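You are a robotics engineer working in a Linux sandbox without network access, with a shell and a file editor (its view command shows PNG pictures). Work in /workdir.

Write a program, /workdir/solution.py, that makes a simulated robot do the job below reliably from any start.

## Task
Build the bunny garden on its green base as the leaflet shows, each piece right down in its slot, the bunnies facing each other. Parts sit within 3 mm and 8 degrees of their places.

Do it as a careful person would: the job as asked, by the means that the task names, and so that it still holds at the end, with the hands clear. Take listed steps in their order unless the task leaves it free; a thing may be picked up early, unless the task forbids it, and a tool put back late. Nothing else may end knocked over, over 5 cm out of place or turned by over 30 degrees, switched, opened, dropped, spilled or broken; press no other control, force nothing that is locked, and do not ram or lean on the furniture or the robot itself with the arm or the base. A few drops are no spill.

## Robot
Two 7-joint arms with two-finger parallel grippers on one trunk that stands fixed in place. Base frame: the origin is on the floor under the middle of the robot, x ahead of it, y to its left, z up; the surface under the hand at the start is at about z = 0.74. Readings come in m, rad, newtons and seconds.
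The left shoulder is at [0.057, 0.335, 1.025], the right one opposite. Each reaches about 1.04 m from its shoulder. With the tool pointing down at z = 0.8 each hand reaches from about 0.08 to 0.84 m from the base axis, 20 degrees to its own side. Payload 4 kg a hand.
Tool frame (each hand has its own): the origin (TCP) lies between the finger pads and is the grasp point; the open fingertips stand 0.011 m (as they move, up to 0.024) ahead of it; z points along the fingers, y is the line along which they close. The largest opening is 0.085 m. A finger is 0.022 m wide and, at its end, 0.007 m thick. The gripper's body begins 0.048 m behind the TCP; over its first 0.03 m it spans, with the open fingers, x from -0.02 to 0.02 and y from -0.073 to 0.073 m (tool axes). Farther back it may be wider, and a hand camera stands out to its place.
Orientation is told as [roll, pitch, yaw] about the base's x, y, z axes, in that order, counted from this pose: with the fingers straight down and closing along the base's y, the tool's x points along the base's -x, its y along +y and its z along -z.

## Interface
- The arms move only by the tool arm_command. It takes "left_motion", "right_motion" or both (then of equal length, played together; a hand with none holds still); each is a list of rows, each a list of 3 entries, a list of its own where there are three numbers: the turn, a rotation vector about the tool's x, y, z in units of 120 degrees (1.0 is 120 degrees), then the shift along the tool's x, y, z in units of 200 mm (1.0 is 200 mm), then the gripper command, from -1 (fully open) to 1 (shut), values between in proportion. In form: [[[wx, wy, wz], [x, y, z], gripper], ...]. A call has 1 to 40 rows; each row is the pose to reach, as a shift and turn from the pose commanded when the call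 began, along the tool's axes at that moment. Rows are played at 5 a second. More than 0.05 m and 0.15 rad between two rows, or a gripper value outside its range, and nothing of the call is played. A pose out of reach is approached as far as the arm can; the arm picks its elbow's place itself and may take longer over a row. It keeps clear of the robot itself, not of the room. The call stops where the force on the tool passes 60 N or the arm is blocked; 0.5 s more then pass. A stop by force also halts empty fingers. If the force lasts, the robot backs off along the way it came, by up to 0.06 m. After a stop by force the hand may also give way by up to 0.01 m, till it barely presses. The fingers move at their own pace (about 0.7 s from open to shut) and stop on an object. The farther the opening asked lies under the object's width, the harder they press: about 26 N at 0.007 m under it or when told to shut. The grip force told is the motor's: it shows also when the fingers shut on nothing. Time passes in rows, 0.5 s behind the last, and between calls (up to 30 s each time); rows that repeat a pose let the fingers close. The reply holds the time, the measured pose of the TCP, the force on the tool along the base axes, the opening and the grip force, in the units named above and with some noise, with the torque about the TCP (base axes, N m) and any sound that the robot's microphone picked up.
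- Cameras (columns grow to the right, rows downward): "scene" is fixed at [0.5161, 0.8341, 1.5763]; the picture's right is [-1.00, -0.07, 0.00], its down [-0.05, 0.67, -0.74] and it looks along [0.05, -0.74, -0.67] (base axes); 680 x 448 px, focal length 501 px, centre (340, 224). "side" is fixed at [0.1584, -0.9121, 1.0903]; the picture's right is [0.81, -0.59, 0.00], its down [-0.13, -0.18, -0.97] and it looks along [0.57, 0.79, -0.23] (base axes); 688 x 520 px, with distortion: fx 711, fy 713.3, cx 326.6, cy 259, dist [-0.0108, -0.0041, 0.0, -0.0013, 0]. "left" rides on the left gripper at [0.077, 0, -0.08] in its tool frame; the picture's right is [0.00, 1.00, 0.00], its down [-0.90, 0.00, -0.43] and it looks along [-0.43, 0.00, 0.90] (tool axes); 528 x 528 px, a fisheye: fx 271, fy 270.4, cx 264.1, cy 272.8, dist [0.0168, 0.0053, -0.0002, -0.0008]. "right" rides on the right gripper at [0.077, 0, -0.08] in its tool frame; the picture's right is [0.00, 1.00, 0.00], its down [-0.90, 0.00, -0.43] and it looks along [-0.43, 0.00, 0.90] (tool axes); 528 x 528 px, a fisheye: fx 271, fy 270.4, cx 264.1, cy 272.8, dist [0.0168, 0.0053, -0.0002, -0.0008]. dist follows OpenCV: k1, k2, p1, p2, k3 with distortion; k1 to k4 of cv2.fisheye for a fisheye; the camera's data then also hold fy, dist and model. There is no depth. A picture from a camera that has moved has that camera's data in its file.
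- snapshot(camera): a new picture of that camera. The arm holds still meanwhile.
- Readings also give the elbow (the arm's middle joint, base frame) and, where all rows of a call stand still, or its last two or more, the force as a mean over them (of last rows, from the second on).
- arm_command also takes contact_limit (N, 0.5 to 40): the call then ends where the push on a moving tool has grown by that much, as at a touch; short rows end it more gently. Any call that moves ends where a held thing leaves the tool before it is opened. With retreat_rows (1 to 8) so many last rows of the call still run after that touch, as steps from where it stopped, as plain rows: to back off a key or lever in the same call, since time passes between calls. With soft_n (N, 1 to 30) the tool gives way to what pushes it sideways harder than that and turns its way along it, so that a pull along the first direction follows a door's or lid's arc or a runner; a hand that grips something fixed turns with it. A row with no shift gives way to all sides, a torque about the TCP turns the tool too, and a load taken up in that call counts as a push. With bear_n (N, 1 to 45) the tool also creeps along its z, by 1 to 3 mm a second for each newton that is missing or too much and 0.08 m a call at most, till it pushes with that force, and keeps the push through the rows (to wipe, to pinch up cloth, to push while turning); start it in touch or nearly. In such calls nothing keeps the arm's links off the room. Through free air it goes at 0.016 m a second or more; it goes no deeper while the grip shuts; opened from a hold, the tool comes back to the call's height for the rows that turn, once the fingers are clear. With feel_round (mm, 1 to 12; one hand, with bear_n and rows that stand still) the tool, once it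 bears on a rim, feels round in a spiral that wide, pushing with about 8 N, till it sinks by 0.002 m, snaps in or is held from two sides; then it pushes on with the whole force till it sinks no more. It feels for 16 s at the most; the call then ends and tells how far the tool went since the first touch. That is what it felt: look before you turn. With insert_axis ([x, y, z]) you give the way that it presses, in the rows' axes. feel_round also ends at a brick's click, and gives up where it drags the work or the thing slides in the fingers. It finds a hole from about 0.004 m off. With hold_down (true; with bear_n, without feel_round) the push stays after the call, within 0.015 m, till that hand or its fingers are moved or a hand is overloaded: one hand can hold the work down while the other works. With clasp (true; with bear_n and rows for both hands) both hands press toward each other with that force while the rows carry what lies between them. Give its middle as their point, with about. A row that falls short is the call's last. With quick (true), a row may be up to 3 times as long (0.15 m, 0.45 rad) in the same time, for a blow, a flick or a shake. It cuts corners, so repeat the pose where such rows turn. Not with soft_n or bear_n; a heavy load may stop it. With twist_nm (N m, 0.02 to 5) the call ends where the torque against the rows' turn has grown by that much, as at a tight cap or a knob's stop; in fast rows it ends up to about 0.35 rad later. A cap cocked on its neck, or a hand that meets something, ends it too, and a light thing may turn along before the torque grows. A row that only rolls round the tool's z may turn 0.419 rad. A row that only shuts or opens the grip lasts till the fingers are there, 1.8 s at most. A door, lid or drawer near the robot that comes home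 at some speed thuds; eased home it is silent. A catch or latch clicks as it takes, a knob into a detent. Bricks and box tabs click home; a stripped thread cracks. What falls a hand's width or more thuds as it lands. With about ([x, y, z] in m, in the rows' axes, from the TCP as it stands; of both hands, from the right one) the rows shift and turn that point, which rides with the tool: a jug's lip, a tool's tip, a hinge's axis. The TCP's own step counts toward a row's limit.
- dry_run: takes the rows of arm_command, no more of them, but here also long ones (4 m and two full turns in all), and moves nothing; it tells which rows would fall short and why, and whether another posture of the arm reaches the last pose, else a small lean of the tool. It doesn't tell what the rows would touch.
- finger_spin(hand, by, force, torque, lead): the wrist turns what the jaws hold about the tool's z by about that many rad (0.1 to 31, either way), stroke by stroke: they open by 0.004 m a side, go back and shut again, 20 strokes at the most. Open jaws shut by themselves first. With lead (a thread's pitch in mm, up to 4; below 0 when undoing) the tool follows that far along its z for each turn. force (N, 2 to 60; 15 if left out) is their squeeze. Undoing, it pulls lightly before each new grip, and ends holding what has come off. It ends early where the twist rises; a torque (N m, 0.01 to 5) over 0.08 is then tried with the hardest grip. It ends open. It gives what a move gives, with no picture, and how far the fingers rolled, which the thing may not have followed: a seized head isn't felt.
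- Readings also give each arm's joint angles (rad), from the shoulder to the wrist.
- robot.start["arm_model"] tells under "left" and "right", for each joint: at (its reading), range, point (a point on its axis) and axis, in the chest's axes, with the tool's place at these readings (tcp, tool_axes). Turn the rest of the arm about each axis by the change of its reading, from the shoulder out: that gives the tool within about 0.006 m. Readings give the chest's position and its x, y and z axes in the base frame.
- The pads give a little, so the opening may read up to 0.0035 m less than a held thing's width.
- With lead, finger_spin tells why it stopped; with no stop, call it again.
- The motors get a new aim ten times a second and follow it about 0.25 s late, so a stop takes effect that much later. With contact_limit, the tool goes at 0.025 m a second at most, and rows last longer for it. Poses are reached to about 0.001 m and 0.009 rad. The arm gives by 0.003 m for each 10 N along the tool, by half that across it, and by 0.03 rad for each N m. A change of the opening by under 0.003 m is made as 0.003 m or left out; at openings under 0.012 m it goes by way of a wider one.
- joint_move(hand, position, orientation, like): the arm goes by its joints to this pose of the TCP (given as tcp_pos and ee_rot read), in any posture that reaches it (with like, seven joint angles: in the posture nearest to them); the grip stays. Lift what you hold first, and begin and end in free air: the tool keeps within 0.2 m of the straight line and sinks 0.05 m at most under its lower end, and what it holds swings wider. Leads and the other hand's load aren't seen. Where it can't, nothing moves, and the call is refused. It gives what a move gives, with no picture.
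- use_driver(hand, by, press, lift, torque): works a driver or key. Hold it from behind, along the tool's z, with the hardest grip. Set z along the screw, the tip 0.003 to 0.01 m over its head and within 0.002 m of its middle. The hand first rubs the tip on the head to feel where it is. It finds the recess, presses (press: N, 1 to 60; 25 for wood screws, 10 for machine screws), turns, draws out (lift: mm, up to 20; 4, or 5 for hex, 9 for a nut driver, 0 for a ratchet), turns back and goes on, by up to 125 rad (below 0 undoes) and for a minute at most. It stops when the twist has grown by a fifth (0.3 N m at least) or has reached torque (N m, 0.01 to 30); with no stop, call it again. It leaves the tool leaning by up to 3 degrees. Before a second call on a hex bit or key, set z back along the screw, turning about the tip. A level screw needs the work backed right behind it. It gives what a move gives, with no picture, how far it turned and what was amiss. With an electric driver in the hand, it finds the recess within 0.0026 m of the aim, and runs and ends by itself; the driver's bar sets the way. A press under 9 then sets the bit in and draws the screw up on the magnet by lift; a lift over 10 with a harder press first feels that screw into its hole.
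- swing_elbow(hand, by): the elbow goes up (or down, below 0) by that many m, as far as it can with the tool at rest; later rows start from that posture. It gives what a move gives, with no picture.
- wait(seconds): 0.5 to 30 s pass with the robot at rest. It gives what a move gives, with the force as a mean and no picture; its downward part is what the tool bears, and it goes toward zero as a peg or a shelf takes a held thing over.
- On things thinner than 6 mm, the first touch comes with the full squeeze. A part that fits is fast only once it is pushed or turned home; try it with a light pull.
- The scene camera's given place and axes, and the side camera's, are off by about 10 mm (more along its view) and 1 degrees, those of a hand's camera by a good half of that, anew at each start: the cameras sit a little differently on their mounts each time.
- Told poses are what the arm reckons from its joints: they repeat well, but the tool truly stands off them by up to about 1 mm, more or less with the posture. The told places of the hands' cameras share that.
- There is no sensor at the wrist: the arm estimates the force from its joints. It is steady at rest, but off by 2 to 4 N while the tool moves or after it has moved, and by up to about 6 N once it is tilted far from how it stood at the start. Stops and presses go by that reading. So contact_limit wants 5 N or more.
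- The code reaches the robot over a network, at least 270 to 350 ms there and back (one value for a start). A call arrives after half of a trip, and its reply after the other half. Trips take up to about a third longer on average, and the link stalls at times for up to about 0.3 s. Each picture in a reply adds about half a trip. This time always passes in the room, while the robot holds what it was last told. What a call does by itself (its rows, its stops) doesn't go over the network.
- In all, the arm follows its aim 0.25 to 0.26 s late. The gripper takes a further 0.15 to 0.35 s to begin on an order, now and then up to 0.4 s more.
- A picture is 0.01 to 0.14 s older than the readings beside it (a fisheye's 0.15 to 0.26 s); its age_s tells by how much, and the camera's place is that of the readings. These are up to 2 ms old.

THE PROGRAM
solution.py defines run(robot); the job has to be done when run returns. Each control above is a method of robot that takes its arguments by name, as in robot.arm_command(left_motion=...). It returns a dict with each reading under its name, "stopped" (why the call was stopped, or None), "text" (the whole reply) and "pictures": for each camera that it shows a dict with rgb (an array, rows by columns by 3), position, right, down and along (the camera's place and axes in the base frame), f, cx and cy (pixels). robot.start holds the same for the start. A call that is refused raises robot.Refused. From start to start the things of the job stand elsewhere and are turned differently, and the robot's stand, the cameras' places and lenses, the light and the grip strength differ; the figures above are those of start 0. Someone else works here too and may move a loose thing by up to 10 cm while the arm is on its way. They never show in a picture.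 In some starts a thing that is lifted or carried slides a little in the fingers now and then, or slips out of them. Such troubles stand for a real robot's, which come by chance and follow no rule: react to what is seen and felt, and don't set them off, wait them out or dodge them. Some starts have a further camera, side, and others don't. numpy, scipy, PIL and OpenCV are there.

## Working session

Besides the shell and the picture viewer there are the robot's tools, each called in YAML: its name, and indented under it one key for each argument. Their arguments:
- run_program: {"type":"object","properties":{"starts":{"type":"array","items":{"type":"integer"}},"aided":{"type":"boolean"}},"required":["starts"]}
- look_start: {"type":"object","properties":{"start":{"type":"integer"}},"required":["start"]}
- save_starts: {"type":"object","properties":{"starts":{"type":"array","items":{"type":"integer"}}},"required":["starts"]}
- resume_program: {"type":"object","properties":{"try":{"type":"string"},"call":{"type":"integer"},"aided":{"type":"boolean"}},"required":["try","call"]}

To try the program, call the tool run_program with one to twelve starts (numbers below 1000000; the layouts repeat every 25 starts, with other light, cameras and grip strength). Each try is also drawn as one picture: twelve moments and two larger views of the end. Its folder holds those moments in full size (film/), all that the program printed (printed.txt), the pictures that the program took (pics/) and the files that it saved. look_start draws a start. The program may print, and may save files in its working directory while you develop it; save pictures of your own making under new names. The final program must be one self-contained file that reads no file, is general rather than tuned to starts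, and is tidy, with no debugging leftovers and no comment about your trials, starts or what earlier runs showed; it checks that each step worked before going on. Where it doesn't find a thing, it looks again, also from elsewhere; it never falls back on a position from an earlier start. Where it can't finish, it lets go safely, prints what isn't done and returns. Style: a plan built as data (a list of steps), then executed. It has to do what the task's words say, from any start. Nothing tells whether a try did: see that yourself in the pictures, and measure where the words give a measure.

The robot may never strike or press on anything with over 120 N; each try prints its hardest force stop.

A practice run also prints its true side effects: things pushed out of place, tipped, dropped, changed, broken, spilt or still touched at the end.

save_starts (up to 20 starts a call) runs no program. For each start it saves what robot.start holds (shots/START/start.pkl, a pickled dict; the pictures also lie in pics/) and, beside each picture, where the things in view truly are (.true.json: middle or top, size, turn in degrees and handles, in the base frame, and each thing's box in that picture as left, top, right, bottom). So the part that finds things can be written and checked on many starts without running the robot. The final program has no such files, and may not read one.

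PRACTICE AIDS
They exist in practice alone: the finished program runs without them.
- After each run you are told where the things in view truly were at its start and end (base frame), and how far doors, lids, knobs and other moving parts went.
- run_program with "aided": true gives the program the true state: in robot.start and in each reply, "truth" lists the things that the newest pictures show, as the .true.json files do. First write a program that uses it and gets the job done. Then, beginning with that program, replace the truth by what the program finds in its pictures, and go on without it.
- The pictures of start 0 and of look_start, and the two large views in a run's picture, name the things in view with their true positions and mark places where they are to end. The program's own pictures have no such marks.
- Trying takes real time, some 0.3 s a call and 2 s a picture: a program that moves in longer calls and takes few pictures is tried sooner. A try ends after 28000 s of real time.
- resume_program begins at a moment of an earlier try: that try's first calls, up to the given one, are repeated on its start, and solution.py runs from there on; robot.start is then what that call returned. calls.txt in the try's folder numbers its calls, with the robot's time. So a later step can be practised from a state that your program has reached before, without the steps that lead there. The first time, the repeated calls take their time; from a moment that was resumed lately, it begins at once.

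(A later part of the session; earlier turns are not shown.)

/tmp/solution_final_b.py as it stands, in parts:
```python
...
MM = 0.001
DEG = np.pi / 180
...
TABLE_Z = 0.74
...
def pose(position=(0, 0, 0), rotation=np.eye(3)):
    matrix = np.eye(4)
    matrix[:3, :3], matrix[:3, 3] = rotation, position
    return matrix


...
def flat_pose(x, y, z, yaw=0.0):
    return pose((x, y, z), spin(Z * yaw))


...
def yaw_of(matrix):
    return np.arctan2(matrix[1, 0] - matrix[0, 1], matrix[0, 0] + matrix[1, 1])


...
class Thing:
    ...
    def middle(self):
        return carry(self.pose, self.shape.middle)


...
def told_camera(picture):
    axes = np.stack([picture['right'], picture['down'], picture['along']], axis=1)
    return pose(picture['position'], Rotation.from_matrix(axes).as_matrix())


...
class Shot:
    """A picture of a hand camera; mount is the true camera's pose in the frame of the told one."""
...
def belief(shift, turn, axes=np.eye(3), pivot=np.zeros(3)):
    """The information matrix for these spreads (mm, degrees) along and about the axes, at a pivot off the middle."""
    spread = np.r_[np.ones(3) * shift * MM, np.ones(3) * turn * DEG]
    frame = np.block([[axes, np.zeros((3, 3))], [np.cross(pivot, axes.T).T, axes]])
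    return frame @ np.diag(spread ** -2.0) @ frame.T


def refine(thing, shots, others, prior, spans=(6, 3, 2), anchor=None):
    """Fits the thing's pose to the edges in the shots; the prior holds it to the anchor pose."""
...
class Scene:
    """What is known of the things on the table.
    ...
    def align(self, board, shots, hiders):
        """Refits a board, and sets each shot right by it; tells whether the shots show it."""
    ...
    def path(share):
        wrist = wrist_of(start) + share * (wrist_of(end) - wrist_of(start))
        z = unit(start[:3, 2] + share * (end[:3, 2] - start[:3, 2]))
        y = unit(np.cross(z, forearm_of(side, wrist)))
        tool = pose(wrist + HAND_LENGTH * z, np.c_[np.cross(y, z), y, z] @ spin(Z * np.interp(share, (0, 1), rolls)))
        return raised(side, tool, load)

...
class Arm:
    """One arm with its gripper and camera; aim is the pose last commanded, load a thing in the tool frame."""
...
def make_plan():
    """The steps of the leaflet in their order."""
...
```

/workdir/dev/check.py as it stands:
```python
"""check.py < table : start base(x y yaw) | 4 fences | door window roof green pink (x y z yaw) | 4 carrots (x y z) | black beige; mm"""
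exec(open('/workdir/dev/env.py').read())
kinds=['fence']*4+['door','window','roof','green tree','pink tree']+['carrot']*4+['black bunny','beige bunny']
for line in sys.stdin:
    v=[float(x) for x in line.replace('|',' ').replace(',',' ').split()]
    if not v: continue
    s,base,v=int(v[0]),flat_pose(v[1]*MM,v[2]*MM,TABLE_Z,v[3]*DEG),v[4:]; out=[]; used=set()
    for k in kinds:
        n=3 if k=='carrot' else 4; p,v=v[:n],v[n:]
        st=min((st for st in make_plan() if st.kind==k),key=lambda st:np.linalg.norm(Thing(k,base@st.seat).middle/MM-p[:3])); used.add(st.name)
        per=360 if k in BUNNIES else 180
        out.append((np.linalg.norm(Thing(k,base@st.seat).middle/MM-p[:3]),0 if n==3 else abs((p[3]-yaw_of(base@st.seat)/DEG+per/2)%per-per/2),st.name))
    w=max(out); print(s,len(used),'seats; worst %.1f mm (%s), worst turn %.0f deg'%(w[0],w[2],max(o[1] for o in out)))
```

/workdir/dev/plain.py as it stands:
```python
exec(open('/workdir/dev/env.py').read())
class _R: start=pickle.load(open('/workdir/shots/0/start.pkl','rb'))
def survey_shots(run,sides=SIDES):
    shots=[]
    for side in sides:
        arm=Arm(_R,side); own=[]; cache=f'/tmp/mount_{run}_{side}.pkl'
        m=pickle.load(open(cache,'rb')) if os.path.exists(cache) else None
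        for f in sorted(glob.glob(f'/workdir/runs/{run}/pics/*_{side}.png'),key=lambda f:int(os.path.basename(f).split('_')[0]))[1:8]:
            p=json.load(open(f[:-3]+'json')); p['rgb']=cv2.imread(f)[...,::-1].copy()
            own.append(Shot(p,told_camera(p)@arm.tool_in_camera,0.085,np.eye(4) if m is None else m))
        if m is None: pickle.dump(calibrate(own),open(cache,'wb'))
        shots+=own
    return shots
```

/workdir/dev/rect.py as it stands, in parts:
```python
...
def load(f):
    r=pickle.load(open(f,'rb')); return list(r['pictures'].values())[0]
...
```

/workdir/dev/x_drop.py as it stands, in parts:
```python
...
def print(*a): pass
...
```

View /workdir/view/ends.png

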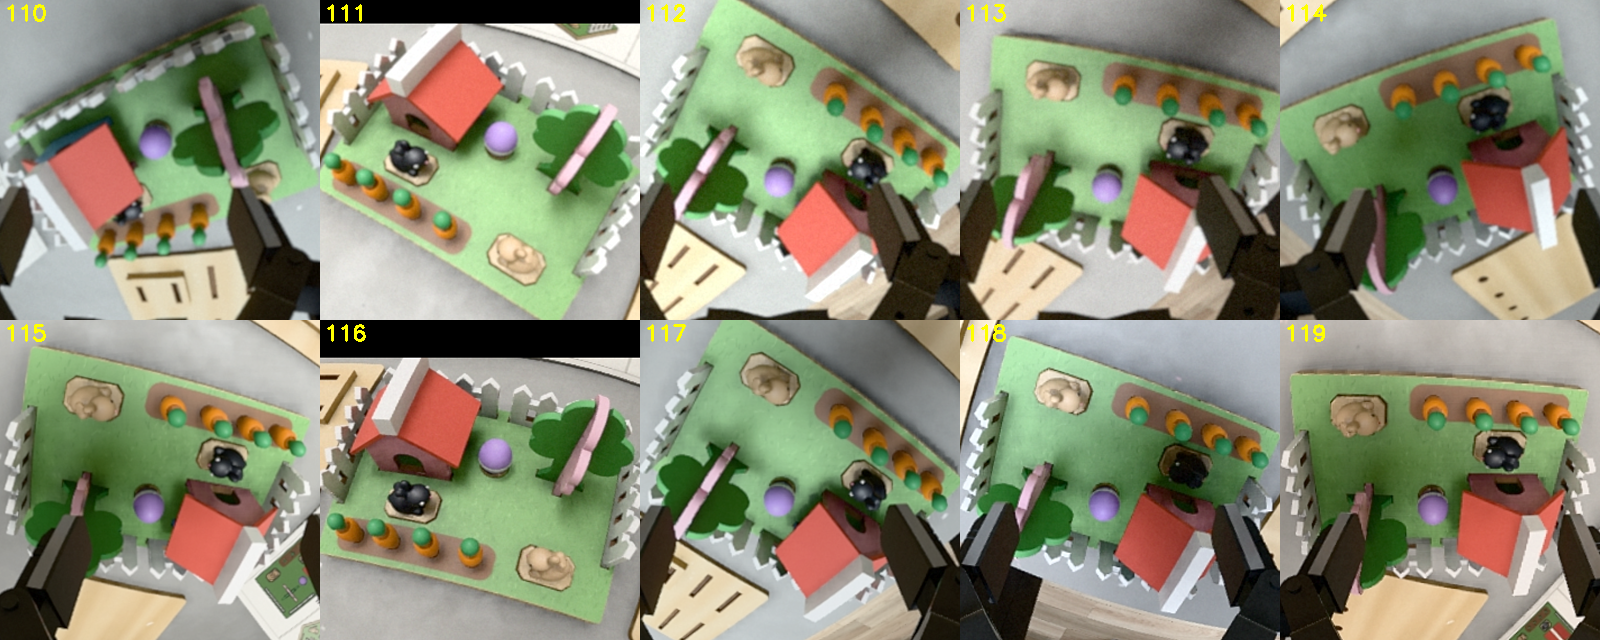

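```bash
cd /workdir
md5sum solution.py
```

```text
59a9eba9d5429fce4e13f3a973caea49  solution.py
```

run_program:
  starts: [107,108,109,120,121,122,123,124]

```text
start 107: the program ran to its end; ended at 1084 s after 587 calls; force stops 0; side effects: none; picture: runs/030_start107/film.png
truly, at the start (base frame, m): garden base middle [0.629, 0.022, 0.75], turned -2.0 degrees; picket fence middle [0.603, 0.385, 0.771], turned -96.0 degrees; picket fence middle [0.647, 0.381, 0.771], turned -96.0 degrees; picket fence middle [0.69, 0.376, 0.771], turned -96.0 degrees; picket fence middle [0.734, 0.372, 0.771], turned -96.0 degrees; hutch door wall middle [0.589, 0.252, 0.782], turned -96.0 degrees; hutch window wall middle [0.633, 0.248, 0.782], turned -96.0 degrees; hutch roof middle [0.677, -0.294, 0.776], turned -93.0 degrees; green tree half middle [0.677, 0.243, 0.799], turned -96.0 degrees; pink tree half middle [0.721, 0.238, 0.799], turned -96.0 degrees; wooden carrot middle [0.577, -0.117, 0.769], turned 47.0 degrees; wooden carrot middle [0.518, -0.128, 0.769], turned -86.0 degrees; wooden carrot middle [0.685, -0.367, 0.769], turned -110.0 degrees; wooden carrot middle [0.508, -0.191, 0.769], turned 60.0 degrees; black garden bunny middle [0.612, -0.167, 0.775], turned -96.0 degrees; beige garden bunny middle [0.682, -0.139, 0.775], turned 68.0 degrees
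truly, at the end (base frame, m): garden base middle [0.629, 0.022, 0.75], turned -2.0 degrees; picket fence middle [0.577, 0.1, 0.779], turned 178.0 degrees; picket fence middle [0.687, 0.095, 0.779], turned -2.0 degrees; picket fence middle [0.514, 0.039, 0.779], turned 87.0 degrees; picket fence middle [0.745, 0.029, 0.779], turned 88.0 degrees; hutch door wall middle [0.571, 0.026, 0.79], turned -3.0 degrees; hutch window wall middle [0.573, 0.072, 0.79], turned 177.0 degrees; hutch roof middle [0.572, 0.051, 0.822], turned -3.0 degrees; green tree half middle [0.692, 0.045, 0.807], turned -2.0 degrees; pink tree half middle [0.692, 0.045, 0.807], turned -93.0 degrees; wooden carrot middle [0.602, -0.041, 0.78], turned -88.0 degrees; wooden carrot middle [0.635, -0.043, 0.78], turned -22.0 degrees; wooden carrot middle [0.569, -0.04, 0.78], turned -24.0 degrees; wooden carrot middle [0.536, -0.038, 0.78], turned 101.0 degrees; black garden bunny middle [0.577, -0.005, 0.776], turned 178.0 degrees; beige garden bunny middle [0.695, -0.035, 0.776], turned -2.0 degrees
The bunny garden is built.

start 108: the program ran to its end; ended at 1208 s after 644 calls; force stops 0; side effects: none; picture: runs/030_start108/film.png
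truly, at the start (base frame, m): garden base middle [0.64, -0.026, 0.75], turned -32.0 degrees; picket fence middle [0.606, 0.322, 0.771], turned -93.0 degrees; picket fence middle [0.65, 0.319, 0.771], turned -93.0 degrees; picket fence middle [0.694, 0.316, 0.771], turned -93.0 degrees; picket fence middle [0.738, 0.314, 0.771], turned -93.0 degrees; hutch door wall middle [0.598, 0.188, 0.782], turned -93.0 degrees; hutch window wall middle [0.642, 0.185, 0.782], turned -93.0 degrees; hutch roof middle [0.707, -0.341, 0.771], turned -9.0 degrees; green tree half middle [0.685, 0.182, 0.799], turned -93.0 degrees; pink tree half middle [0.729, 0.18, 0.799], turned -93.0 degrees; wooden carrot middle [0.524, -0.295, 0.769], turned -112.0 degrees; wooden carrot middle [0.526, -0.222, 0.769], turned -151.0 degrees; wooden carrot middle [0.577, -0.415, 0.769], turned 13.0 degrees; wooden carrot middle [0.517, -0.361, 0.769], turned 114.0 degrees; black garden bunny middle [0.548, -0.13, 0.751], turned 7.0 degrees; beige garden bunny middle [0.704, -0.237, 0.775], turned -44.0 degrees
truly, at the end (base frame, m): garden base middle [0.64, -0.026, 0.75], turned -32.0 degrees; picket fence middle [0.634, 0.068, 0.779], turned -32.0 degrees; picket fence middle [0.727, 0.008, 0.779], turned -32.0 degrees; picket fence middle [0.548, 0.046, 0.779], turned 57.0 degrees; picket fence middle [0.744, -0.078, 0.779], turned -122.0 degrees; hutch door wall middle [0.592, 0.006, 0.79], turned -32.0 degrees; hutch window wall middle [0.617, 0.046, 0.79], turned 148.0 degrees; hutch roof middle [0.605, 0.027, 0.822], turned -32.0 degrees; green tree half middle [0.706, -0.038, 0.807], turned -33.0 degrees; pink tree half middle [0.706, -0.038, 0.807], turned -123.0 degrees; wooden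 carrot middle [0.613, -0.085, 0.78], turned 24.0 degrees; wooden carrot middle [0.53, -0.031, 0.78], turned 163.0 degrees; wooden carrot middle [0.585, -0.068, 0.78], turned 85.0 degrees; wooden carrot middle [0.557, -0.049, 0.78], turned 122.0 degrees; black garden bunny middle [0.582, -0.024, 0.776], turned 147.0 degrees; beige garden bunny middle [0.668, -0.108, 0.776], turned -32.0 degrees
The bunny garden is built.

start 109: the program ran to its end; ended at 1112 s after 596 calls; force stops 0; side effects: none; picture: runs/030_start109/film.png
truly, at the start (base frame, m): garden base middle [0.68, 0.066, 0.75], turned -90.0 degrees; picket fence middle [0.575, 0.399, 0.771], turned -87.0 degrees; picket fence middle [0.619, 0.401, 0.771], turned -87.0 degrees; picket fence middle [0.663, 0.403, 0.771], turned -87.0 degrees; picket fence middle [0.707, 0.406, 0.771], turned -87.0 degrees; hutch door wall middle [0.582, 0.265, 0.782], turned -87.0 degrees; hutch window wall middle [0.625, 0.267, 0.782], turned -87.0 degrees; hutch roof middle [0.756, -0.288, 0.771], turned -5.0 degrees; green tree half middle [0.669, 0.269, 0.799], turned -87.0 degrees; pink tree half middle [0.713, 0.271, 0.799], turned -87.0 degrees; wooden carrot middle [0.683, -0.333, 0.769], turned -90.0 degrees; wooden carrot middle [0.548, -0.094, 0.769], turned -84.0 degrees; wooden carrot middle [0.682, -0.415, 0.769], turned -2.0 degrees; wooden carrot middle [0.753, -0.085, 0.769], turned 173.0 degrees; black garden bunny middle [0.653, -0.116, 0.775], turned 162.0 degrees; beige garden bunny middle [0.754, -0.148, 0.775], turned -31.0 degrees
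truly, at the end (base frame, m): garden base middle [0.68, 0.065, 0.75], turned -90.0 degrees; picket fence middle [0.756, 0.12, 0.779], turned 90.0 degrees; picket fence middle [0.755, 0.01, 0.779], turned -90.0 degrees; picket fence middle [0.692, 0.18, 0.779], turned 0.0 degrees; picket fence middle [0.691, -0.052, 0.779], turned 0.0 degrees; hutch door wall middle [0.682, 0.122, 0.79], turned -90.0 degrees; hutch window wall middle [0.728, 0.122, 0.79], turned -90.0 degrees; hutch roof middle [0.705, 0.122, 0.822], turned -90.0 degrees; green tree half middle [0.705, 0.002, 0.807], turned -90.0 degrees; pink tree half middle [0.706, 0.002, 0.807], turned 0.0 degrees; wooden carrot middle [0.615, 0.089, 0.78], turned -104.0 degrees; wooden carrot middle [0.616, 0.122, 0.78], turned 3.0 degrees; wooden carrot middle [0.616, 0.055, 0.78], turned 43.0 degrees; wooden carrot middle [0.616, 0.155, 0.78], turned 101.0 degrees; black garden bunny middle [0.651, 0.115, 0.776], turned 90.0 degrees; beige garden bunny middle [0.625, -0.004, 0.776], turned -91.0 degrees
The bunny garden is built.

start 120: the program ran to its end; ended at 1390 s after 707 calls; force stops 0; side effects: none; picture: runs/030_start120/film.png
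truly, at the start (base frame, m): garden base middle [0.678, -0.061, 0.75], turned 155.0 degrees; picket fence middle [0.665, 0.284, 0.771], turned -92.0 degrees; picket fence middle [0.709, 0.282, 0.771], turned -92.0 degrees; picket fence middle [0.753, 0.281, 0.771], turned -92.0 degrees; picket fence middle [0.797, 0.279, 0.771], turned -92.0 degrees; hutch door wall middle [0.66, 0.15, 0.782], turned -92.0 degrees; hutch window wall middle [0.704, 0.149, 0.782], turned -92.0 degrees; hutch roof middle [0.773, -0.355, 0.776], turned -50.0 degrees; green tree half middle [0.748, 0.147, 0.799], turned -92.0 degrees; pink tree half middle [0.792, 0.145, 0.799], turned -92.0 degrees; wooden carrot middle [0.589, -0.294, 0.769], turned -49.0 degrees; wooden carrot middle [0.626, -0.304, 0.772], turned -93.0 degrees; wooden carrot middle [0.58, -0.339, 0.769], turned 54.0 degrees; wooden carrot middle [0.708, -0.458, 0.769], turned 52.0 degrees; black garden bunny middle [0.621, -0.232, 0.775], turned -32.0 degrees; beige garden bunny middle [0.734, -0.241, 0.775], turned 30.0 degrees
truly, at the end (base frame, m): garden base middle [0.643, -0.06, 0.75], turned 156.0 degrees; picket fence middle [0.745, -0.117, 0.779], turned 66.0 degrees; picket fence middle [0.663, -0.151, 0.779], turned -24.0 degrees; picket fence middle [0.563, -0.107, 0.779], turned -24.0 degrees; picket fence middle [0.532, -0.024, 0.779], turned -114.0 degrees; hutch door wall middle [0.696, -0.085, 0.79], turned -24.0 degrees; hutch window wall middle [0.677, -0.127, 0.79], turned 156.0 degrees; hutch roof middle [0.687, -0.105, 0.822], turned -24.0 degrees; green tree half middle [0.577, -0.058, 0.807], turned -24.0 degrees; pink tree half middle [0.576, -0.058, 0.807], turned -113.0 degrees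; wooden carrot middle [0.751, -0.037, 0.78], turned -73.0 degrees; wooden carrot middle [0.66, 0.003, 0.78], turned -101.0 degrees; wooden carrot middle [0.691, -0.01, 0.78], turned -102.0 degrees; wooden carrot middle [0.721, -0.023, 0.78], turned 99.0 degrees; black garden bunny middle [0.7, -0.053, 0.776], turned -24.0 degrees; beige garden bunny middle [0.603, 0.017, 0.776], turned 157.0 degrees
left fence: the fence slipped out of the fingers
The bunny garden is built.

start 121: the program ran to its end; ended at 1256 s after 652 calls; force stops 0; side effects: none; picture: runs/030_start121/film.png
truly, at the start (base frame, m): garden base middle [0.645, 0.006, 0.75], turned -81.0 degrees; picket fence middle [0.556, 0.343, 0.771], turned -84.0 degrees; picket fence middle [0.599, 0.347, 0.771], turned -84.0 degrees; picket fence middle [0.643, 0.352, 0.771], turned -84.0 degrees; picket fence middle [0.687, 0.357, 0.771], turned -84.0 degrees; hutch door wall middle [0.57, 0.209, 0.782], turned -84.0 degrees; hutch window wall middle [0.614, 0.214, 0.782], turned -84.0 degrees; hutch roof middle [0.772, -0.367, 0.772], turned -137.0 degrees; green tree half middle [0.658, 0.219, 0.799], turned -84.0 degrees; pink tree half middle [0.701, 0.224, 0.799], turned -84.0 degrees; wooden carrot middle [0.602, -0.207, 0.772], turned -83.0 degrees; wooden carrot middle [0.54, -0.208, 0.769], turned -97.0 degrees; wooden carrot middle [0.655, -0.157, 0.769], turned -154.0 degrees; wooden carrot middle [0.64, -0.402, 0.769], turned 57.0 degrees; black garden bunny middle [0.69, -0.236, 0.775], turned 49.0 degrees; beige garden bunny middle [0.759, -0.255, 0.775], turned 132.0 degrees
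truly, at the end (base frame, m): garden base middle [0.645, 0.006, 0.75], turned -81.0 degrees; picket fence middle [0.728, -0.036, 0.779], turned -81.0 degrees; picket fence middle [0.711, 0.072, 0.779], turned -81.0 degrees; picket fence middle [0.638, 0.122, 0.779], turned 9.0 degrees; picket fence middle [0.675, -0.107, 0.779], turned 9.0 degrees; hutch door wall middle [0.637, 0.063, 0.79], turned -81.0 degrees; hutch window wall middle [0.683, 0.07, 0.79], turned -81.0 degrees; hutch roof middle [0.661, 0.067, 0.822], turned -81.0 degrees; green tree half middle [0.68, -0.052, 0.807], turned -81.0 degrees; pink tree half middle [0.68, -0.051, 0.807], turned 9.0 degrees; wooden carrot middle [0.583, -0.013, 0.78], turned 0.0 degrees; wooden carrot middle [0.567, 0.084, 0.78], turned -68.0 degrees; wooden carrot middle [0.572, 0.052, 0.78], turned 67.0 degrees; wooden carrot middle [0.577, 0.019, 0.779], turned 84.0 degrees; black garden bunny middle [0.608, 0.05, 0.776], turned 99.0 degrees; beige garden bunny middle [0.602, -0.07, 0.776], turned -81.0 degrees
beige bunny: the beige bunny turned in the fingers
The bunny garden is built.

start 122: the program ran to its end; ended at 1082 s after 586 calls; force stops 0; side effects: none; picture: runs/030_start122/film.png
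truly, at the start (base frame, m): garden base middle [0.681, -0.017, 0.75], turned -90.0 degrees; picket fence middle [0.604, 0.345, 0.771], turned -91.0 degrees; picket fence middle [0.648, 0.344, 0.771], turned -91.0 degrees; picket fence middle [0.692, 0.343, 0.771], turned -91.0 degrees; picket fence middle [0.736, 0.343, 0.771], turned -91.0 degrees; hutch door wall middle [0.602, 0.211, 0.782], turned -91.0 degrees; hutch window wall middle [0.646, 0.21, 0.782], turned -91.0 degrees; hutch roof middle [0.715, -0.327, 0.776], turned -91.0 degrees; green tree half middle [0.69, 0.209, 0.799], turned -91.0 degrees; pink tree half middle [0.734, 0.209, 0.799], turned -91.0 degrees; wooden carrot middle [0.763, -0.246, 0.769], turned -57.0 degrees; wooden carrot middle [0.739, -0.399, 0.769], turned 95.0 degrees; wooden carrot middle [0.545, -0.378, 0.769], turned -22.0 degrees; wooden carrot middle [0.549, -0.301, 0.769], turned 19.0 degrees; black garden bunny middle [0.601, -0.278, 0.775], turned 10.0 degrees; beige garden bunny middle [0.71, -0.22, 0.775], turned -91.0 degrees
truly, at the end (base frame, m): garden base middle [0.681, -0.017, 0.75], turned -90.0 degrees; picket fence middle [0.756, 0.039, 0.779], turned -90.0 degrees; picket fence middle [0.757, -0.072, 0.779], turned -90.0 degrees; picket fence middle [0.692, 0.099, 0.779], turned 0.0 degrees; picket fence middle [0.694, -0.133, 0.779], turned 0.0 degrees; hutch door wall middle [0.683, 0.041, 0.79], turned -89.0 degrees; hutch window wall middle [0.728, 0.042, 0.79], turned -90.0 degrees; hutch roof middle [0.706, 0.042, 0.822], turned -89.0 degrees; green tree half middle [0.707, -0.079, 0.807], turned -90.0 degrees; pink tree half middle [0.707, -0.079, 0.807], turned 0.0 degrees; wooden carrot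 middle [0.617, 0.007, 0.78], turned -27.0 degrees; wooden carrot middle [0.617, 0.073, 0.78], turned 110.0 degrees; wooden carrot middle [0.616, 0.04, 0.78], turned -84.0 degrees; wooden carrot middle [0.617, -0.026, 0.78], turned 23.0 degrees; black garden bunny middle [0.651, 0.033, 0.776], turned 90.0 degrees; beige garden bunny middle [0.627, -0.085, 0.776], turned -90.0 degrees
The bunny garden is built.

start 123: the program ran to its end; ended at 1233 s after 619 calls; force stops 0; side effects: none; picture: runs/030_start123/film.png
truly, at the start (base frame, m): garden base middle [0.657, 0.021, 0.75], turned 165.0 degrees; picket fence middle [0.638, 0.369, 0.771], turned -95.0 degrees; picket fence middle [0.682, 0.365, 0.771], turned -95.0 degrees; picket fence middle [0.726, 0.362, 0.771], turned -95.0 degrees; picket fence middle [0.77, 0.358, 0.771], turned -95.0 degrees; hutch door wall middle [0.627, 0.235, 0.782], turned -95.0 degrees; hutch window wall middle [0.671, 0.232, 0.782], turned -95.0 degrees; hutch roof middle [0.7, -0.307, 0.776], turned 84.0 degrees; green tree half middle [0.715, 0.228, 0.799], turned -95.0 degrees; pink tree half middle [0.759, 0.224, 0.799], turned -95.0 degrees; wooden carrot middle [0.543, -0.218, 0.769], turned -49.0 degrees; wooden carrot middle [0.587, -0.242, 0.772], turned -91.0 degrees; wooden carrot middle [0.536, -0.287, 0.769], turned 135.0 degrees; wooden carrot middle [0.628, -0.131, 0.769], turned 23.0 degrees; black garden bunny middle [0.688, -0.21, 0.775], turned -93.0 degrees; beige garden bunny middle [0.752, -0.206, 0.775], turned 142.0 degrees
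truly, at the end (base frame, m): garden base middle [0.619, 0.021, 0.75], turned 166.0 degrees; picket fence middle [0.654, -0.065, 0.779], turned -14.0 degrees; picket fence middle [0.547, -0.039, 0.779], turned 166.0 degrees; picket fence middle [0.729, -0.018, 0.779], turned 76.0 degrees; picket fence middle [0.503, 0.038, 0.779], turned 76.0 degrees; hutch door wall middle [0.674, 0.006, 0.79], turned -14.0 degrees; hutch window wall middle [0.664, -0.039, 0.79], turned 166.0 degrees; hutch roof middle [0.669, -0.017, 0.822], turned 166.0 degrees; green tree half middle [0.552, 0.011, 0.807], turned -14.0 degrees; pink tree half middle [0.552, 0.011, 0.807], turned -104.0 degrees; wooden carrot middle [0.721, 0.062, 0.78], turned -73.0 degrees; wooden carrot middle [0.625, 0.086, 0.779], turned 137.0 degrees; wooden carrot middle [0.658, 0.078, 0.779], turned -145.0 degrees; wooden carrot middle [0.689, 0.07, 0.78], turned 105.0 degrees; black garden bunny middle [0.674, 0.037, 0.776], turned -14.0 degrees; beige garden bunny middle [0.565, 0.09, 0.776], turned 166.0 degrees
door wall: a hand met something on its way down
The bunny garden is built.

start 124: the program ran to its end; ended at 1215 s after 652 calls; force stops 0; side effects: none; picture: runs/030_start124/film.png
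truly, at the start (base frame, m): garden base middle [0.634, 0.067, 0.75], turned -91.0 degrees; picket fence middle [0.573, 0.399, 0.771], turned -89.0 degrees; picket fence middle [0.617, 0.4, 0.771], turned -89.0 degrees; picket fence middle [0.661, 0.401, 0.771], turned -89.0 degrees; picket fence middle [0.705, 0.401, 0.771], turned -89.0 degrees; hutch door wall middle [0.576, 0.265, 0.782], turned -89.0 degrees; hutch window wall middle [0.62, 0.266, 0.782], turned -89.0 degrees; hutch roof middle [0.706, -0.305, 0.771], turned -97.0 degrees; green tree half middle [0.664, 0.266, 0.799], turned -89.0 degrees; pink tree half middle [0.708, 0.267, 0.799], turned -89.0 degrees; wooden carrot middle [0.526, -0.191, 0.769], turned -161.0 degrees; wooden carrot middle [0.524, -0.096, 0.769], turned -39.0 degrees; wooden carrot middle [0.568, -0.245, 0.772], turned -90.0 degrees; wooden carrot middle [0.568, -0.295, 0.772], turned -90.0 degrees; black garden bunny middle [0.62, -0.221, 0.775], turned 137.0 degrees; beige garden bunny middle [0.708, -0.075, 0.76], turned -174.0 degrees
truly, at the end (base frame, m): garden base middle [0.633, 0.067, 0.75], turned -91.0 degrees; picket fence middle [0.71, 0.121, 0.779], turned -91.0 degrees; picket fence middle [0.709, 0.011, 0.779], turned -91.0 degrees; picket fence middle [0.647, 0.183, 0.779], turned 0.0 degrees; picket fence middle [0.645, -0.049, 0.779], turned 0.0 degrees; hutch door wall middle [0.636, 0.125, 0.79], turned -91.0 degrees; hutch window wall middle [0.682, 0.125, 0.79], turned -91.0 degrees; hutch roof middle [0.66, 0.125, 0.822], turned -91.0 degrees; green tree half middle [0.658, 0.004, 0.807], turned -90.0 degrees; pink tree half middle [0.659, 0.005, 0.807], turned 0.0 degrees; wooden carrot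 middle [0.57, 0.157, 0.78], turned -14.0 degrees; wooden carrot middle [0.57, 0.125, 0.78], turned -100.0 degrees; wooden carrot middle [0.569, 0.058, 0.78], turned 29.0 degrees; wooden carrot middle [0.569, 0.092, 0.78], turned -135.0 degrees; black garden bunny middle [0.605, 0.117, 0.776], turned 89.0 degrees; beige garden bunny middle [0.579, 0.0, 0.776], turned -91.0 degrees
beige bunny: the beige bunny is not where it was
The bunny garden is built.
```

```bash
cd /workdir && python dev/check.py <<'E'
107 629 22 -2 | 577 100 779 178, 687 95 779 -2, 514 39 779 87, 745 29 779 88 | 571 26 790 -3, 573 72 790 177, 572 51 822 -3, 692 45 807 -2, 692 45 807 -93 | 602 -41 780, 635 -43 780, 569 -40 780, 536 -38 780 | 577 -5 776 178, 695 -35 776 -2
108 640 -26 -32 | 634 68 779 -32, 727 8 779 -32, 548 46 779 57, 744 -78 779 -122 | 592 6 790 -32, 617 46 790 148, 605 27 822 -32, 706 -38 807 -33, 706 -38 807 -123 | 613 -85 780, 530 -31 780, 585 -68 780, 557 -49 780 | 582 -24 776 147, 668 -108 776 -32
109 680 65 -90 | 756 120 779 90, 755 10 779 -90, 692 180 779 0, 691 -52 779 0 | 682 122 790 -90, 728 122 790 -90, 705 122 822 -90, 705 2 807 -90, 706 2 807 0 | 615 89 780, 616 122 780, 616 55 780, 616 155 780 | 651 115 776 90, 625 -4 776 -91
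120 643 -60 156 | 745 -117 779 66, 663 -151 779 -24, 563 -107 779 -24, 532 -24 779 -114 | 696 -85 790 -24, 677 -127 790 156, 687 -105 822 -24, 577 -58 807 -24, 576 -58 807 -113 | 751 -37 780, 660 3 780, 691 -10 780, 721 -23 780 | 700 -53 776 -24, 603 17 776 157
121 645 6 -81 | 728 -36 779 -81, 711 72 779 -81, 638 122 779 9, 675 -107 779 9 | 637 63 790 -81, 683 70 790 -81, 661 67 822 -81, 680 -52 807 -81, 680 -51 807 9 | 583 -13 780, 567 84 780, 572 52 780, 577 19 779 | 608 50 776 99, 602 -70 776 -81
122 681 -17 -90 | 756 39 779 -90, 757 -72 779 -90, 692 99 779 0, 694 -133 779 0 | 683 41 790 -89, 728 42 790 -90, 706 42 822 -89, 707 -79 807 -90, 707 -79 807 0 | 617 7 780, 617 73 780, 616 40 780, 617 -26 780 | 651 33 776 90, 627 -85 776 -90
123 619 21 166 | 654 -65 779 -14, 547 -39 779 166, 729 -18 779 76, 503 38 779 76 | 674 6 790 -14, 664 -39 790 166, 669 -17 822 166, 552 11 807 -14, 552 11 807 -104 | 721 62 780, 625 86 779, 658 78 779, 689 70 780 | 674 37 776 -14, 565 90 776 166
124 633 67 -91 | 710 121 779 -91, 709 11 779 -91, 647 183 779 0, 645 -49 779 0 | 636 125 790 -91, 682 125 790 -91, 660 125 822 -91, 658 4 807 -90, 659 5 807 0 | 570 157 780, 570 125 780, 569 58 780, 569 92 780 | 605 117 776 89, 579 0 776 -91
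E
python dev/ends.py 030_start107:629,22,-2.4 030_start108:640,-26,-32.3 030_start109:680,65,-90 030_start120:643,-60,156 030_start121:645,6,-81 030_start122:681,-17,-90 030_start123:619,21,166 030_start124:633,67,-90.7
```

```text
107 15 seats; worst 3.2 mm (roof), worst turn 1 deg
108 15 seats; worst 2.7 mm (carrot 1), worst turn 1 deg
109 15 seats; worst 1.7 mm (roof), worst turn 1 deg
120 15 seats; worst 1.4 mm (carrot 4), worst turn 1 deg
121 15 seats; worst 1.7 mm (roof), worst turn 0 deg
122 15 seats; worst 2.0 mm (right fence), worst turn 1 deg
123 15 seats; worst 1.6 mm (beige bunny), worst turn 0 deg
124 15 seats; worst 3.0 mm (right fence), worst turn 1 deg
030_start107 egg 1.2 mm 3.7 deg support 0.78
030_start108 egg 0.9 mm 0.5 deg support 0.85
030_start109 egg 0.6 mm 1.9 deg support 0.81
030_start120 egg 1.7 mm 1.8 deg support 0.84
030_start121 egg 0.8 mm 3.8 deg support 0.78
030_start122 egg 1.6 mm 2.8 deg support 0.80
030_start123 egg 1.3 mm 1.1 deg support 0.78
030_start124 egg 1.5 mm 1.8 deg support 0.87
```

View /workdir/view/ends.png

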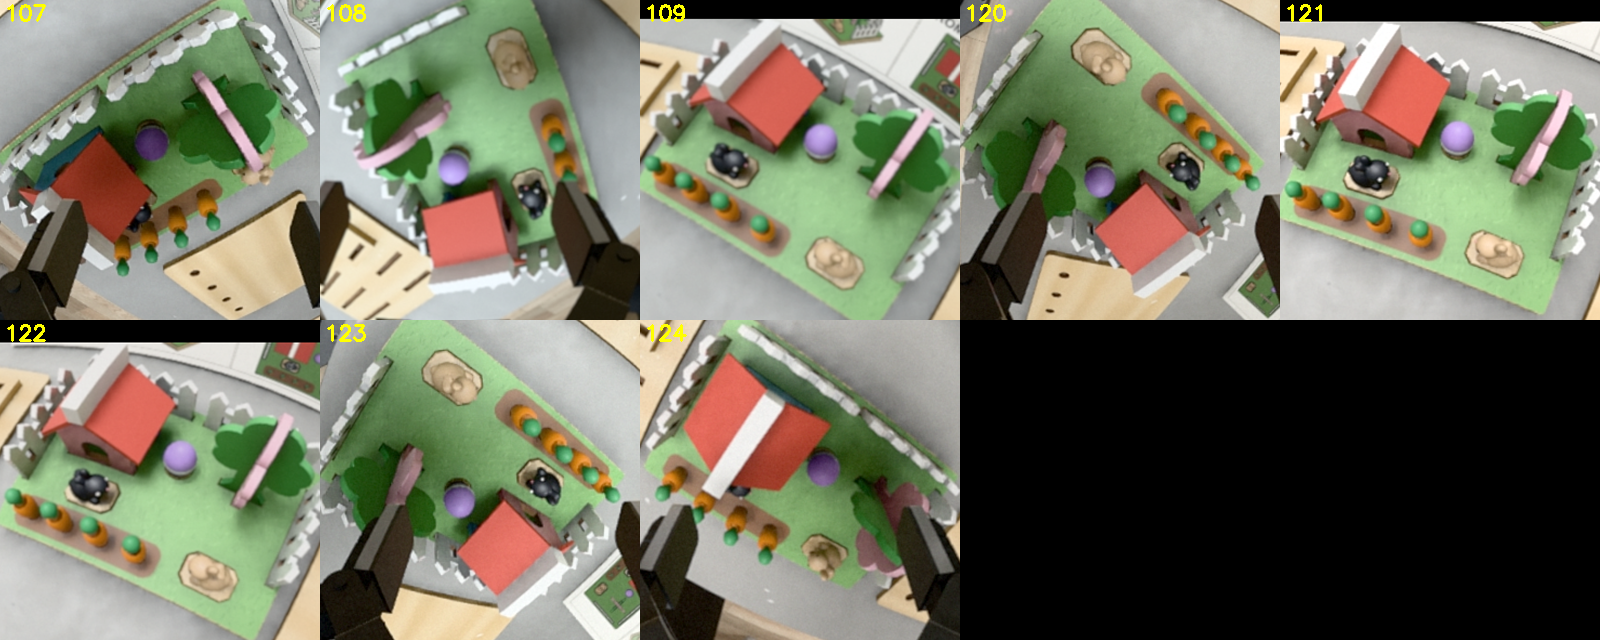

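```bash
cd /workdir && cat > dev/fine.py <<'E'
"""fine.py run:x,y,yaw .. : each piece against the base, both fitted in the same last four pictures"""
exec(open('/workdir/dev/plain.py').read())
for a in sys.argv[1:]:
    run,b=a.split(':'); x,y,yaw=map(float,b.split(',')); base=Thing('base',flat_pose(x*MM,y*MM,TABLE_Z,yaw*DEG))
    fs=sorted(glob.glob(f'/workdir/runs/{run}/pics/*.png'),key=lambda f:int(os.path.basename(f).split('_')[0]))[-4:]
    side=fs[-1].split('_')[-1][:-4]; m=pickle.load(open(f'/tmp/mount_{run}_{side}.pkl','rb')); shots=[]
    for f in fs:
        p=json.load(open(f[:-3]+'json')); p['rgb']=cv2.imread(f)[...,::-1].copy(); shots.append(Shot(p,told_camera(p)@Arm(_R,side).tool_in_camera,0.085,m))
    plan=make_plan(); sc=Scene([]); th=[Thing(s.kind,base.pose@s.seat) for s in plan]; sc.things=[base]+th
    for _ in range(2): sc.align(base,shots,[])
    out=[]
    for s,t in zip(plan,th):
        t.pose=base.pose@s.seat; f=refine(t,shots,sc.things,belief((4,4,.3),(1,1,3)),spans=(5,3,2,2))
        d=(Thing(t.kind,f.pose).middle-t.middle)@base.pose[:3,:3]/MM; out.append((np.linalg.norm(d[:2]),s.name,d))
    print(run[4:],'base %.1f %.1f %.2f |'%(*base.pose[:2,3]/MM,yaw_of(base.pose)/DEG),'roof (%.1f %.1f) | right fence %.1f | worst %.1f %s'%(*out[2][2][:2],out[11][0],*max(out,key=lambda o:o[0])[:2]))
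E
python dev/fine.py 030_start107:629,22,-2 030_start108:640,-26,-32 030_start109:680,65,-90 030_start120:643,-60,156 030_start121:645,6,-81 030_start122:681,-17,-90 030_start123:619,21,166 030_start124:633,67,-91 029_start110:630,129,-167 029_start111:708,-104,-103 029_start112:603,72,11 029_start113:611,-130,16 029_start114:639,84,168 029_start115:604,-35,-174 029_start116:681,-30,-79 029_start117:614,-10,3 029_start118:619,-102,92 029_start119:606,-28,-162
python - <<'E'
exec(open('/workdir/dev/env.py').read())
kinds=['fence']*4+['door','window','roof','green tree','pink tree']+['carrot']*4+['black bunny','beige bunny']
D={107:((629,22,-2),[577,100,687,95,514,39,745,29,571,26,573,72,572,51,692,45,692,45,602,-41,635,-43,569,-40,536,-38,577,-5,695,-35],6),
124:((633,67,-91),[710,121,709,11,647,183,645,-49,636,125,682,125,660,125,658,4,659,5,570,157,570,125,569,58,569,92,605,117,579,0],3)}
for s,(b,P,k) in D.items():
    P=np.reshape(P,(-1,2)); b=np.array(b,float)
    def mid(v,st): return Thing(st.kind,flat_pose(v[0]*MM,v[1]*MM,TABLE_Z,v[2]*DEG)@st.seat).middle[:2]/MM
    sts=[min((st for st in make_plan() if st.kind==kk),key=lambda st:np.linalg.norm(mid(b,st)-p)) for kk,p in zip(kinds,P)]
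    res=lambda v:np.array([p-mid(v,st) for p,st in zip(P,sts)])
    v=least_squares(lambda v:np.delete(res(v),k,0).ravel(),b,bounds=(b-.5,b+.5)).x
    print(s,'base within its rounding, from the other 14 pieces',v,sts[k].name,'%.1f mm'%np.linalg.norm(res(v)[k]),'worst %.1f'%np.linalg.norm(res(v),axis=1).max())
E
```

```text
start107 base 629.2 22.8 -2.51 | roof (-0.4 1.1) | right fence 0.9 | worst 1.7 back left fence
start108 base 639.8 -26.3 -32.72 | roof (0.4 0.8) | right fence 1.4 | worst 1.7 back left fence
start109 base 679.2 64.4 -90.32 | roof (0.8 -0.3) | right fence 0.6 | worst 1.4 carrot 4
start120 base 643.6 -60.0 156.37 | roof (-0.2 -0.5) | right fence 1.0 | worst 1.7 window wall
start121 base 644.5 5.8 -80.87 | roof (0.5 0.9) | right fence 1.0 | worst 1.0 roof
start122 base 682.0 -17.1 -89.68 | roof (0.1 0.1) | right fence 0.5 | worst 0.9 black bunny
start123 base 617.9 21.0 166.15 | roof (-0.1 -0.0) | right fence 1.0 | worst 1.2 carrot 1
start124 base 633.7 66.4 -90.64 | roof (-0.4 1.0) | right fence 1.8 | worst 1.8 right fence
start110 base 630.0 129.6 -167.01 | roof (0.0 -0.1) | right fence 1.0 | worst 1.4 left fence
start111 base 709.7 -103.6 -102.51 | roof (0.2 -0.8) | right fence 0.4 | worst 1.2 back right fence
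start112 base 603.2 72.2 11.02 | roof (-0.4 0.2) | right fence 0.8 | worst 1.1 egg
start113 base 611.4 -129.7 15.45 | roof (-0.4 0.6) | right fence 0.7 | worst 1.2 egg
start114 base 639.2 84.1 168.04 | roof (0.1 -0.4) | right fence 1.5 | worst 1.5 right fence
start115 base 604.5 -35.7 -173.65 | roof (0.0 0.3) | right fence 0.8 | worst 1.1 carrot 2
start116 base 681.0 -30.3 -79.21 | roof (-0.3 0.8) | right fence 1.4 | worst 1.7 door wall
start117 base 613.9 -10.2 2.81 | roof (-0.4 0.4) | right fence 0.8 | worst 1.1 carrot 4
start118 base 618.4 -100.8 92.27 | roof (-0.6 -0.3) | right fence 1.4 | worst 1.4 back left fence
start119 base 606.0 -28.4 -162.18 | roof (0.5 0.4) | right fence 0.1 | worst 0.9 green tree
107 base within its rounding, from the other 14 pieces [628.867  22.5    -2.5  ] roof 2.0 mm worst 2.0
124 base within its rounding, from the other 14 pieces [633.5    66.94  -90.801] right fence 2.1 mm worst 2.1
```

```bash
cd /workdir && md5sum solution.py runs/029_start110/solution.py runs/030_start124/solution.py; grep -cE "open\(|truth|pickle|imread|imwrite|log\(|DEV" solution.py
```

```text
59a9eba9d5429fce4e13f3a973caea49  solution.py
59a9eba9d5429fce4e13f3a973caea49  runs/029_start110/solution.py
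59a9eba9d5429fce4e13f3a973caea49  runs/030_start124/solution.py
0
```

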